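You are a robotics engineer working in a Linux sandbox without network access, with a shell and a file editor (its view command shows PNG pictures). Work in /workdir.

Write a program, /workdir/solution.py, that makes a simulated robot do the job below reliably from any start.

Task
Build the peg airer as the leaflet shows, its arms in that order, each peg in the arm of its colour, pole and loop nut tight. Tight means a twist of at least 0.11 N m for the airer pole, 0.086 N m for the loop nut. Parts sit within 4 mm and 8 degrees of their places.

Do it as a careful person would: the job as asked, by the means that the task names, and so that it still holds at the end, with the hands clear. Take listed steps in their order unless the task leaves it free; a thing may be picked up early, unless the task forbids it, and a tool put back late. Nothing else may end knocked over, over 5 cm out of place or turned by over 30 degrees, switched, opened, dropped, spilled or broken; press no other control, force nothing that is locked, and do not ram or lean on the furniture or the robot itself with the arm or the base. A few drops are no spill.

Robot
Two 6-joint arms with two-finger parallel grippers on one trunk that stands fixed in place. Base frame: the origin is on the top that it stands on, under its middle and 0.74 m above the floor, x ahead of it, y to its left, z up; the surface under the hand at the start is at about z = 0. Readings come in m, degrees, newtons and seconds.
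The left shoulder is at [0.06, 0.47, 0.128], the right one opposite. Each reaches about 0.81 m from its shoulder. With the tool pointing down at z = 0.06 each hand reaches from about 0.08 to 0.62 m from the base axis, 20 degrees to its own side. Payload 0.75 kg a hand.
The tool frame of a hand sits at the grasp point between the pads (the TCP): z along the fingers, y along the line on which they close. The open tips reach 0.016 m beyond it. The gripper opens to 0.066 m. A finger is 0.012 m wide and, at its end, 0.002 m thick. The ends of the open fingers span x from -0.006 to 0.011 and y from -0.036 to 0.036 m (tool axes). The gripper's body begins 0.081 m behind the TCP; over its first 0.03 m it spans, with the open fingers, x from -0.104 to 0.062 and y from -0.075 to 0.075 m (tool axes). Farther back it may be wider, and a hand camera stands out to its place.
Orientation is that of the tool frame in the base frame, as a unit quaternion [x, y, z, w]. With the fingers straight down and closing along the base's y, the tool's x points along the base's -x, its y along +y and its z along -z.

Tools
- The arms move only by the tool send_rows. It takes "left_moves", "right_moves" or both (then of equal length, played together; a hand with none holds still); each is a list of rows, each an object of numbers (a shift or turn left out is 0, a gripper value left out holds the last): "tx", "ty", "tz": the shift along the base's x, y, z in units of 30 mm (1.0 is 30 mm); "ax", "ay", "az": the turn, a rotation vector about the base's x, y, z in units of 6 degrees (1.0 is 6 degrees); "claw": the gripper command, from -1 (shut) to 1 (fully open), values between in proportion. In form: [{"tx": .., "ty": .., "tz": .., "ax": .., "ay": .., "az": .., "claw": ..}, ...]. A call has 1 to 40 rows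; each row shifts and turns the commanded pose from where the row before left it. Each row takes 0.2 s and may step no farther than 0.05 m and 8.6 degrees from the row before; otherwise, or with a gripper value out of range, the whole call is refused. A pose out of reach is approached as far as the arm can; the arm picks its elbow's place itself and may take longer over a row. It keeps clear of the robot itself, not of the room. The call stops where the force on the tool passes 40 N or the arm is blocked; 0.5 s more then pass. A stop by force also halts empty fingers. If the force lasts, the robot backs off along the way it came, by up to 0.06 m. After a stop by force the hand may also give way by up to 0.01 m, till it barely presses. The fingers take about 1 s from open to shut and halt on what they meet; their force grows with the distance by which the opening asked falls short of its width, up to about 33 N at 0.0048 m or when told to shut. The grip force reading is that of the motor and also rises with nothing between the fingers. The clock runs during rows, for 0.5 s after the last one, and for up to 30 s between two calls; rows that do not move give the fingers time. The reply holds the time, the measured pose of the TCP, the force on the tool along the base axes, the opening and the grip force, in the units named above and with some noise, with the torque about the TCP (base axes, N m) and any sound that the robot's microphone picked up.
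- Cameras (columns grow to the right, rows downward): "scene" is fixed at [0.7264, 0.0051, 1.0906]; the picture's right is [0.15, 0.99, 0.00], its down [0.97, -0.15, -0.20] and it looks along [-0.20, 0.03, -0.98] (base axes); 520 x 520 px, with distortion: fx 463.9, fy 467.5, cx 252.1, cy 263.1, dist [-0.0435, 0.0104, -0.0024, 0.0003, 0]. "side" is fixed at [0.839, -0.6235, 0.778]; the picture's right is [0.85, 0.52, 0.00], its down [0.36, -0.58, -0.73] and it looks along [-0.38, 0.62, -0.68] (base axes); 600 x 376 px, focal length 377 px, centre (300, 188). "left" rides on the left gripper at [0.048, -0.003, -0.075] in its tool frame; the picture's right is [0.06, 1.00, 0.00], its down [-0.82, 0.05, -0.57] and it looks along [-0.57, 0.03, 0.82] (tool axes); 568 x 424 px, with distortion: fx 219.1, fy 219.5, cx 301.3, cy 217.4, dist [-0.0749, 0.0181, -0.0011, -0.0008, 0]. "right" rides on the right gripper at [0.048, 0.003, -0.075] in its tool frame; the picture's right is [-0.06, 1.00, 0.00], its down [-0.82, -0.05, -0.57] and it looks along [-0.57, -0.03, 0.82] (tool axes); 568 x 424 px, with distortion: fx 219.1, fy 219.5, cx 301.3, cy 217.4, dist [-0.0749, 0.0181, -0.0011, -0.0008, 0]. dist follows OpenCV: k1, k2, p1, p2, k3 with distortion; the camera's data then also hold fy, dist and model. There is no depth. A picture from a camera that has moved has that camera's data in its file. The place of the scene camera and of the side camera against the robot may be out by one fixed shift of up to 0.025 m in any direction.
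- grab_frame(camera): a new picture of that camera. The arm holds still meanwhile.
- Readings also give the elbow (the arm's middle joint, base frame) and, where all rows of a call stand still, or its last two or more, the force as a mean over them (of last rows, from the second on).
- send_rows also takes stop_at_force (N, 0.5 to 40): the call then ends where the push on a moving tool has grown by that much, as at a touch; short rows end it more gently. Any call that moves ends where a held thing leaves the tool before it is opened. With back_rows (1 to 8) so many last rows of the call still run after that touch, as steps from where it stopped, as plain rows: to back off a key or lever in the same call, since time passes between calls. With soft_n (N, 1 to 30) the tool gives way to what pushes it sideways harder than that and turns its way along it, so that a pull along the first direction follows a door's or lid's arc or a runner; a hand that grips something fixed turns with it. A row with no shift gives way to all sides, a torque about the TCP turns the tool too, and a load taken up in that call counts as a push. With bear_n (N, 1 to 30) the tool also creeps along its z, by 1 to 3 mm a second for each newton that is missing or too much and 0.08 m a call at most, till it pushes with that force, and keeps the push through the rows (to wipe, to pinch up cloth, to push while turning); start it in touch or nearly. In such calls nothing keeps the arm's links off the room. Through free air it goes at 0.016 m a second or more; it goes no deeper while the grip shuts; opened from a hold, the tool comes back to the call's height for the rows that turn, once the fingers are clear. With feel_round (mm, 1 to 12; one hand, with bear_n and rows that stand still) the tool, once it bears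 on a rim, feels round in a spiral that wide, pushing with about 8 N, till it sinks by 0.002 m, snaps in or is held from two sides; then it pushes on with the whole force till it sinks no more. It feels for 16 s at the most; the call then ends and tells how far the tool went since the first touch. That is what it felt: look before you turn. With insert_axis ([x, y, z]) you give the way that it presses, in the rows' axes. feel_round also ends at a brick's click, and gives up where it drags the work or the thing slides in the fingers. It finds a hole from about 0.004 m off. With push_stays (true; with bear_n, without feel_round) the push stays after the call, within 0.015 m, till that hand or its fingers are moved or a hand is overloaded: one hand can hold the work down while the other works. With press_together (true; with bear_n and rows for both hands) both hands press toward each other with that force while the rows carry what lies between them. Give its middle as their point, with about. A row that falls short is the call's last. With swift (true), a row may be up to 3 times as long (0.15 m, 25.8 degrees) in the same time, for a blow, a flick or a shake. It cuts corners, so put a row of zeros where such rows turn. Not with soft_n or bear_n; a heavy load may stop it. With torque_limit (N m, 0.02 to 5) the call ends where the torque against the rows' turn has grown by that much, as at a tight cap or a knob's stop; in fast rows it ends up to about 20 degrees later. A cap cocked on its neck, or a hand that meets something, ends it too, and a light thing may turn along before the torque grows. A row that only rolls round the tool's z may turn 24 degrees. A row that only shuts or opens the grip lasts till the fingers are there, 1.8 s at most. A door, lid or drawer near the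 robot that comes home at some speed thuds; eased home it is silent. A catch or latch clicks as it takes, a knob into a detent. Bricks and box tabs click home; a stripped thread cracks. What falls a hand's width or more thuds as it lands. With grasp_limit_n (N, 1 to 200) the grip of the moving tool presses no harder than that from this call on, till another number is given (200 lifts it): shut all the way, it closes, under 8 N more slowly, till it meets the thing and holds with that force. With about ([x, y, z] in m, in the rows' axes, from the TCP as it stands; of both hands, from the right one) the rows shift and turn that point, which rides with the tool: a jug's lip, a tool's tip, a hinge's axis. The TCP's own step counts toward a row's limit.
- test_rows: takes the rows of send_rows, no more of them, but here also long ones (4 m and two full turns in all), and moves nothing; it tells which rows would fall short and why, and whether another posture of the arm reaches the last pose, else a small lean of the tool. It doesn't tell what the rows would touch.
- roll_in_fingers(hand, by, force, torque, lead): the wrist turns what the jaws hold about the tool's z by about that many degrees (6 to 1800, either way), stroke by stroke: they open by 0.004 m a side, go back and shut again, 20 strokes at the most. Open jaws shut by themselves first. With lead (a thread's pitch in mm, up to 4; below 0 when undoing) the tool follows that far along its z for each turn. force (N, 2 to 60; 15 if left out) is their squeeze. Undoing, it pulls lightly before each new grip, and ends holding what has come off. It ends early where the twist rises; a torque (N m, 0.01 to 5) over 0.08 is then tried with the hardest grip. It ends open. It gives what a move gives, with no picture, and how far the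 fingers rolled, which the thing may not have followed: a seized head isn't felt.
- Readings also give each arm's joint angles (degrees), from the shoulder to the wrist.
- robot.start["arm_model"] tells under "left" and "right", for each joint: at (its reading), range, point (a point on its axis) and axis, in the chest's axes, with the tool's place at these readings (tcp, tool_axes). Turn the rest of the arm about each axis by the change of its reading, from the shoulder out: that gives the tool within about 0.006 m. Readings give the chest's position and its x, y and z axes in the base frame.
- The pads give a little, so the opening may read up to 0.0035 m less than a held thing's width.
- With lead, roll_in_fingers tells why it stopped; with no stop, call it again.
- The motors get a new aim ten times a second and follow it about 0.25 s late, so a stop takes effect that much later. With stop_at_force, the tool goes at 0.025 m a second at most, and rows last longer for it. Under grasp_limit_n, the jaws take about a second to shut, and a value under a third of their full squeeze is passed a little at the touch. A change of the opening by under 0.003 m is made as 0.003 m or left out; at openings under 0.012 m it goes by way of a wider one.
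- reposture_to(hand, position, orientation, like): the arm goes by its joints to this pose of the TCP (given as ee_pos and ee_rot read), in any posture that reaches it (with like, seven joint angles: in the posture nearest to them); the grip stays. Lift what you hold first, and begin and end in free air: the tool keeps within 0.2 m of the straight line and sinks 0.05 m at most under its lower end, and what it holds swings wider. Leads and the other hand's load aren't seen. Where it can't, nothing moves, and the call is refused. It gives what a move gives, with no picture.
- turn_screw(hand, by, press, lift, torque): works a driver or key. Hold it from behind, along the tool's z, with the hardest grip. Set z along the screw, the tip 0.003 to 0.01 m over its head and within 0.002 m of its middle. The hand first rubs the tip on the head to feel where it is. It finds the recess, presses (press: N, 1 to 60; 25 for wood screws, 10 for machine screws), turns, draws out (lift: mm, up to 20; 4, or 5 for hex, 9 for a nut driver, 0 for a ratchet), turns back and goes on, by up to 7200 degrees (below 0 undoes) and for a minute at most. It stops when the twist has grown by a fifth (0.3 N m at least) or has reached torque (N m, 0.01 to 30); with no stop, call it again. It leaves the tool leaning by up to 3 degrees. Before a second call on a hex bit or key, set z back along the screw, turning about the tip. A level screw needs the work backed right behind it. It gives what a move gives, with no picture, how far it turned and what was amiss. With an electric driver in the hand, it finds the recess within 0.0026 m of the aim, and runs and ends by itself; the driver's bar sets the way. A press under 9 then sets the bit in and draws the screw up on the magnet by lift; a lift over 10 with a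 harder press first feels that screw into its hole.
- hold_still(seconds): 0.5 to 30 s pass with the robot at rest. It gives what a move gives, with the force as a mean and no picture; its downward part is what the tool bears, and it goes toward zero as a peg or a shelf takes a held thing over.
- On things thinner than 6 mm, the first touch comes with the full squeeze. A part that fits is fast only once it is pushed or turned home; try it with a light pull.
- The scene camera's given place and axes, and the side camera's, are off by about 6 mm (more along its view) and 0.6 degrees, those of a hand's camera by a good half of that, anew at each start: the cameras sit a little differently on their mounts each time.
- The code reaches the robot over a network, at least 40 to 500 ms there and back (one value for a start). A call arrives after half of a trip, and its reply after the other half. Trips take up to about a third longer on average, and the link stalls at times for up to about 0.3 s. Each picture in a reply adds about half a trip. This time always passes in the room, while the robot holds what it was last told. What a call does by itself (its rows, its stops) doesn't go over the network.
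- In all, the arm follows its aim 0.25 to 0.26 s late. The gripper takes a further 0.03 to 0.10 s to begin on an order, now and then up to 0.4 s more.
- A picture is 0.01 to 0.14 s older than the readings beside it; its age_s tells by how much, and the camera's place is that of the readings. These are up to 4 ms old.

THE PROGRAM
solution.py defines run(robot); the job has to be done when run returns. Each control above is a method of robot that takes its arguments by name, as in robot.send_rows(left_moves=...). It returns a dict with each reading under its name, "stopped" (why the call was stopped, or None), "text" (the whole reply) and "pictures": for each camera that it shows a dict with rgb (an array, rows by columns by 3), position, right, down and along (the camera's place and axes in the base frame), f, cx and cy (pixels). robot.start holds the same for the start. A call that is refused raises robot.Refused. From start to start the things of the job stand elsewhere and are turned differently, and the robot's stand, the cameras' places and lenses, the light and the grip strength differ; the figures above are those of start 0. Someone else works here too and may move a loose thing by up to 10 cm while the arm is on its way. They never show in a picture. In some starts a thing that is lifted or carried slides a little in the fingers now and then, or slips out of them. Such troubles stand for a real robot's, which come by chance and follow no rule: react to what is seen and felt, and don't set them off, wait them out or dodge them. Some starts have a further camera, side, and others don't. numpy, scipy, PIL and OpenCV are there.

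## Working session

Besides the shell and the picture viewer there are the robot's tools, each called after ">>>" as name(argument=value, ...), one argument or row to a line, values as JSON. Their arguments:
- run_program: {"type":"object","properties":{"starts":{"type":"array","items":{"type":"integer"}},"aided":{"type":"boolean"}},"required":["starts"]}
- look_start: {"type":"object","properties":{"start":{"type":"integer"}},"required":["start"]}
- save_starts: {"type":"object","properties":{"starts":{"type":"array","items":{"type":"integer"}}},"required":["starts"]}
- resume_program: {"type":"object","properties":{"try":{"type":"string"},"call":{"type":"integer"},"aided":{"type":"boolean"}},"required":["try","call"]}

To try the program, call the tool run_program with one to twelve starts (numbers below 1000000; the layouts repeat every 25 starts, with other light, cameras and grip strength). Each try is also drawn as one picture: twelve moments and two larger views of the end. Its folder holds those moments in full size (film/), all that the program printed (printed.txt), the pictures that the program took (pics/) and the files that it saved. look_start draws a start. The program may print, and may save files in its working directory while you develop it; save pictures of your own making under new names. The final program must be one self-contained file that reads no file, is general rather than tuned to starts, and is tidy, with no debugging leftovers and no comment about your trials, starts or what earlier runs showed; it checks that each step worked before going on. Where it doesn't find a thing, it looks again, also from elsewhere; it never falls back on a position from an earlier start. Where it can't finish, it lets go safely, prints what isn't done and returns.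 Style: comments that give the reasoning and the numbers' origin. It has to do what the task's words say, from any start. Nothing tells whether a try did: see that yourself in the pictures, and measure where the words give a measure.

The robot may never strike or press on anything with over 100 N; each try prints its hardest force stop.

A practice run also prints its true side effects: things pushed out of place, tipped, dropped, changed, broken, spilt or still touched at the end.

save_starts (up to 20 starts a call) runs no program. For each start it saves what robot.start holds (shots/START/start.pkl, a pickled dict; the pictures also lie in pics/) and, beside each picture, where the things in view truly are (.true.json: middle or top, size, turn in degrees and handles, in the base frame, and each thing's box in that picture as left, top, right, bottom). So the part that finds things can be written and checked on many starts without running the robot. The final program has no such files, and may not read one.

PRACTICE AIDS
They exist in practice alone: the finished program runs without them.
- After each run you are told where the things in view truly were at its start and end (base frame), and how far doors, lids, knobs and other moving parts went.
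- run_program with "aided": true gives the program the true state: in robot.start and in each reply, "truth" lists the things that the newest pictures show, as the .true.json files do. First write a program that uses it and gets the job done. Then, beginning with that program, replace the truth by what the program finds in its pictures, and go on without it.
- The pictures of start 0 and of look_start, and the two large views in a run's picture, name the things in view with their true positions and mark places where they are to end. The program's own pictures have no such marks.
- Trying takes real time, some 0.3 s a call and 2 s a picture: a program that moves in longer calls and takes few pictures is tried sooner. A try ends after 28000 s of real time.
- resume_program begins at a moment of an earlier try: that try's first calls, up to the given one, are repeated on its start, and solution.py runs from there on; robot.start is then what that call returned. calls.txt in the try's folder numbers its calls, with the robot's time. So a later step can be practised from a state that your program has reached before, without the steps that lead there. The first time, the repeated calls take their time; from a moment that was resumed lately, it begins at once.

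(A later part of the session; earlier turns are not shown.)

>>> run_program(
  starts=[127,134,138,169],
  aided=true,
)

```text
start 127: the program ran to its end; ended at 1366 s after 281 calls; force stops 0; side effects: none; picture: runs/037_start127/film.png
truly, at the start (base frame, m): airer foot middle [0.467, 0.001, 0.016], turned 108.0 degrees; airer hub middle [0.498, 0.26, 0.023], turned 90.0 degrees; red airer arm middle [0.577, -0.371, 0.022], turned 77.0 degrees; red swivel peg middle [0.374, 0.303, 0.016], turned -103.0 degrees; yellow airer arm middle [0.445, -0.34, 0.022], turned 77.0 degrees; yellow swivel peg middle [0.41, 0.166, 0.038], turned 164.0 degrees; green airer arm middle [0.533, -0.361, 0.022], turned 77.0 degrees; green swivel peg middle [0.46, 0.188, 0.038], turned 4.0 degrees; blue airer arm middle [0.402, -0.33, 0.022], turned 77.0 degrees; blue swivel peg middle [0.614, 0.152, 0.038], turned -71.0 degrees; pink airer arm middle [0.489, -0.35, 0.022], turned 77.0 degrees; pink swivel peg middle [0.367, 0.398, 0.038], turned -115.0 degrees; clamp disc middle [0.58, 0.26, 0.01], turned 90.0 degrees; airer pole middle [0.495, 0.39, 0.08], turned 90.0 degrees; loop nut middle [0.58, 0.38, 0.029], turned 90.0 degrees; airer leaflet middle [0.175, 0.037, 0.133], turned 86.0 degrees
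truly, at the end (base frame, m): airer foot middle [0.467, 0.001, 0.016], turned 108.0 degrees; airer hub middle [0.502, 0.26, 0.023], turned 90.0 degrees; red airer arm middle [0.577, -0.371, 0.022], turned 77.0 degrees; red swivel peg middle [0.374, 0.302, 0.016], turned -103.0 degrees; yellow airer arm middle [0.445, -0.34, 0.022], turned 77.0 degrees; yellow swivel peg middle [0.41, 0.166, 0.038], turned 164.0 degrees; green airer arm middle [0.533, -0.361, 0.022], turned 77.0 degrees; green swivel peg middle [0.411, 0.319, 0.048], turned -94.0 degrees; blue airer arm middle [0.402, -0.33, 0.022], turned 77.0 degrees; blue swivel peg middle [0.614, 0.152, 0.038], turned -71.0 degrees; pink airer arm middle [0.489, -0.35, 0.022], turned 77.0 degrees; pink swivel peg middle [0.367, 0.398, 0.038], turned -115.0 degrees; clamp disc middle [0.584, 0.26, 0.01], turned 90.0 degrees; airer pole middle [0.499, 0.39, 0.08], turned 90.0 degrees; loop nut middle [0.584, 0.38, 0.029], turned 90.0 degrees; airer arm tray middle [0.5, -0.357, 0.012], turned 77.0 degrees
Stopped, because the yellow peg cannot be moved out of the way.
Not done: the white pole is not fitted.
Not done: the white hub is not fitted.
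Not done: the red arm is not fitted.
Not done: the yellow arm is not fitted.
Not done: the green arm is not fitted.
Not done: the blue arm is not fitted.
Not done: the pink arm is not fitted.
Not done: the slate disc is not fitted.
Not done: the white nut is not fitted.
Not done: the red peg is not fitted.
Not done: the yellow peg is not fitted.
Not done: the green peg is not fitted.
Not done: the blue peg is not fitted.
Not done: the pink peg is not fitted.
['TROUBLE the yellow peg cannot be moved out of the way', 'TROUBLE the yellow peg cannot be moved out of the way', 'TROUBLE the yellow peg cannot be moved out of the way', 'TROUBLE the yellow peg cannot be moved out of the way']

start 134: the program ran to its end; ended at 221 s after 83 calls; force stops 0; side effects: airer peg0 is still touched; picture: runs/037_start134/film.png
truly, at the start (base frame, m): airer foot middle [0.445, 0.025, 0.016], turned 120.0 degrees; airer hub middle [0.52, 0.258, 0.023], turned 95.0 degrees; red airer arm middle [0.59, -0.293, 0.022], turned 89.0 degrees; red swivel peg middle [0.487, 0.179, 0.038], turned 48.0 degrees; yellow airer arm middle [0.455, -0.29, 0.022], turned 89.0 degrees; yellow swivel peg middle [0.356, 0.245, 0.038], turned 168.0 degrees; green airer arm middle [0.545, -0.292, 0.022], turned 89.0 degrees; green swivel peg middle [0.451, 0.126, 0.01], turned -45.0 degrees; blue airer arm middle [0.41, -0.289, 0.022], turned 89.0 degrees; blue swivel peg middle [0.657, 0.139, 0.038], turned -165.0 degrees; pink airer arm middle [0.5, -0.291, 0.022], turned 89.0 degrees; pink swivel peg middle [0.349, 0.305, 0.038], turned -88.0 degrees; clamp disc middle [0.602, 0.265, 0.01], turned 95.0 degrees; airer pole middle [0.506, 0.387, 0.08], turned 95.0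 degrees; loop nut middle [0.591, 0.385, 0.029], turned 95.0 degrees; airer leaflet middle [0.194, -0.039, 0.133], turned 88.0 degrees
truly, at the end (base frame, m): airer foot middle [0.445, 0.025, 0.016], turned 120.0 degrees; airer hub middle [0.52, 0.258, 0.023], turned 95.0 degrees; red airer arm middle [0.59, -0.293, 0.022], turned 89.0 degrees; red swivel peg middle [0.415, 0.397, 0.125], turned 77.0 degrees; yellow airer arm middle [0.455, -0.29, 0.022], turned 89.0 degrees; yellow swivel peg middle [0.356, 0.245, 0.038], turned 168.0 degrees; green airer arm middle [0.545, -0.292, 0.022], turned 89.0 degrees; green swivel peg middle [0.451, 0.126, 0.01], turned -45.0 degrees; blue airer arm middle [0.41, -0.289, 0.022], turned 89.0 degrees; blue swivel peg middle [0.657, 0.139, 0.038], turned -165.0 degrees; pink airer arm middle [0.5, -0.291, 0.022], turned 89.0 degrees; pink swivel peg middle [0.349, 0.305, 0.038], turned -88.0 degrees; clamp disc middle [0.602, 0.266, 0.01], turned 95.0 degrees; airer pole middle [0.506, 0.388, 0.08], turned 95.0 degrees; loop nut middle [0.591, 0.385, 0.029], turned 95.0 degrees; airer parts tray middle [0.527, 0.319, 0.037], turned 95.0 degrees
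Stopped, because there is no safe place for the red peg.
The left hand is not clear: there is no safe place for the red peg.
Not done: the white pole is not fitted.
Not done: the white hub is not fitted.
Not done: the red arm is not fitted.
Not done: the yellow arm is not fitted.
Not done: the green arm is not fitted.
Not done: the blue arm is not fitted.
Not done: the pink arm is not fitted.
Not done: the slate disc is not fitted.
Not done: the white nut is not fitted.
Not done: the red peg is not fitted.
Not done: the yellow peg is not fitted.
Not done: the green peg is not fitted.
Not done: the blue peg is not fitted.
Not done: the pink peg is not fitted.
['TROUBLE the red peg has swung in the fingers', 'TROUBLE there is no safe place for the red peg', 'TROUBLE there is no safe place for the red peg', 'TROUBLE there is no safe place for the red peg']

start 138: the program ran to its end; ended at 194 s after 86 calls; force stops 0; side effects: airer peg4 is still touched; picture: runs/037_start138/film.png
truly, at the start (base frame, m): airer foot middle [0.472, 0.005, 0.016], turned 115.0 degrees; airer hub middle [0.516, 0.253, 0.023], turned 84.0 degrees; red airer arm middle [0.566, -0.306, 0.022], turned 93.0 degrees; red swivel peg middle [0.661, 0.386, 0.017], turned -42.0 degrees; yellow airer arm middle [0.431, -0.312, 0.022], turned 93.0 degrees; yellow swivel peg middle [0.675, 0.277, 0.038], turned 22.0 degrees; green airer arm middle [0.521, -0.308, 0.022], turned 93.0 degrees; green swivel peg middle [0.325, 0.438, 0.038], turned 157.0 degrees; blue airer arm middle [0.386, -0.314, 0.022], turned 93.0 degrees; blue swivel peg middle [0.484, 0.434, 0.017], turned 16.0 degrees; pink airer arm middle [0.476, -0.31, 0.022], turned 93.0 degrees; pink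 swivel peg middle [0.377, 0.21, 0.038], turned -43.0 degrees; clamp disc middle [0.597, 0.244, 0.01], turned 84.0 degrees; airer pole middle [0.527, 0.383, 0.08], turned 84.0 degrees; loop nut middle [0.611, 0.363, 0.029], turned 84.0 degrees; airer leaflet middle [0.181, 0.029, 0.133], turned 91.0 degrees
truly, at the end (base frame, m): airer foot middle [0.472, 0.005, 0.016], turned 115.0 degrees; airer hub middle [0.516, 0.253, 0.023], turned 84.0 degrees; red airer arm middle [0.566, -0.306, 0.022], turned 93.0 degrees; red swivel peg middle [0.662, 0.386, 0.017], turned -42.0 degrees; yellow airer arm middle [0.431, -0.312, 0.022], turned 93.0 degrees; yellow swivel peg middle [0.675, 0.277, 0.038], turned 22.0 degrees; green airer arm middle [0.521, -0.308, 0.022], turned 93.0 degrees; green swivel peg middle [0.325, 0.438, 0.038], turned 157.0 degrees; blue airer arm middle [0.386, -0.314, 0.022], turned 93.0 degrees; blue swivel peg middle [0.485, 0.434, 0.017], turned 16.0 degrees; pink airer arm middle [0.476, -0.31, 0.022], turned 93.0 degrees; pink swivel peg middle [0.442, 0.407, 0.129], turned -62.0 degrees; clamp disc middle [0.598, 0.244, 0.01], turned 84.0 degrees; airer pole middle [0.528, 0.382, 0.08], turned 84.0 degrees; loop nut middle [0.611, 0.363, 0.029], turned 84.0 degrees; airer parts tray middle [0.535, 0.311, 0.037], turned 84.0 degrees
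Stopped, because there is no safe place for the pink peg.
The left hand is not clear: there is no safe place for the pink peg.
Not done: the white pole is not fitted.
Not done: the white hub is not fitted.
Not done: the red arm is not fitted.
Not done: the yellow arm is not fitted.
Not done: the green arm is not fitted.
Not done: the blue arm is not fitted.
Not done: the pink arm is not fitted.
Not done: the slate disc is not fitted.
Not done: the white nut is not fitted.
Not done: the red peg is not fitted.
Not done: the yellow peg is not fitted.
Not done: the green peg is not fitted.
Not done: the blue peg is not fitted.
Not done: the pink peg is not fitted.
['TROUBLE the pink peg has swung in the fingers', 'TROUBLE there is no safe place for the pink peg', 'TROUBLE there is no safe place for the pink peg', 'TROUBLE there is no safe place for the pink peg']

start 169: the program ran to its end; ended at 1533 s after 1055 calls; force stops 0; side effects: none; picture: runs/037_start169/film.png
truly, at the start (base frame, m): airer foot middle [0.462, 0.025, 0.016], turned 111.0 degrees; airer hub middle [0.498, 0.31, 0.023], turned 90.0 degrees; red airer arm middle [0.577, -0.218, 0.022], turned 91.0 degrees; red swivel peg middle [0.483, 0.198, 0.038], turned 33.0 degrees; yellow airer arm middle [0.442, -0.219, 0.022], turned 91.0 degrees; yellow swivel peg middle [0.658, 0.301, 0.038], turned -16.0 degrees; green airer arm middle [0.532, -0.218, 0.022], turned 91.0 degrees; green swivel peg middle [0.558, 0.507, 0.038], turned 31.0 degrees; blue airer arm middle [0.397, -0.22, 0.022], turned 91.0 degrees; blue swivel peg middle [0.671, 0.24, 0.038], turned -104.0 degrees; pink airer arm middle [0.487, -0.219, 0.022], turned 91.0 degrees; pink swivel peg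 middle [0.339, 0.422, 0.038], turned 88.0 degrees; clamp disc middle [0.58, 0.31, 0.01], turned 90.0 degrees; airer pole middle [0.495, 0.44, 0.08], turned 90.0 degrees; loop nut middle [0.58, 0.43, 0.029], turned 90.0 degrees; airer leaflet middle [0.226, 0.059, 0.133], turned 86.0 degrees
truly, at the end (base frame, m): airer foot middle [0.448, 0.119, 0.016], turned 110.0 degrees; airer hub middle [0.447, 0.119, 0.129], turned 133.0 degrees; red airer arm middle [0.527, 0.077, 0.132], turned -28.0 degrees; red swivel peg middle [0.58, 0.049, 0.122], turned 101.0 degrees; yellow airer arm middle [0.515, 0.179, 0.132], turned 41.0 degrees; yellow swivel peg middle [0.561, 0.218, 0.122], turned -11.0 degrees; green airer arm middle [0.411, 0.202, 0.132], turned 114.0 degrees; green swivel peg middle [0.387, 0.257, 0.122], turned 0.0 degrees; blue airer arm middle [0.358, 0.112, 0.132], turned -176.0 degrees; blue swivel peg middle [0.298, 0.11, 0.124], turned -156.0 degrees; pink airer arm middle [0.433, 0.031, 0.132], turned -99.0 degrees; pink swivel peg middle [0.423, -0.029, 0.122], turned 12.0 degrees; clamp disc middle [0.448, 0.119, 0.154], turned 146.0 degrees; airer pole middle [0.448, 0.119, 0.096], turned 169.0 degrees; loop nut middle [0.448, 0.119, 0.185], turned -167.0 degrees; airer parts tray middle [0.51, 0.368, 0.037], turned 91.0 degrees
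['TROUBLE the pink arm has swung in the fingers', 'TROUBLE the pink arm cannot be placed as it is held', 'TROUBLE the white nut is not where it was']
```

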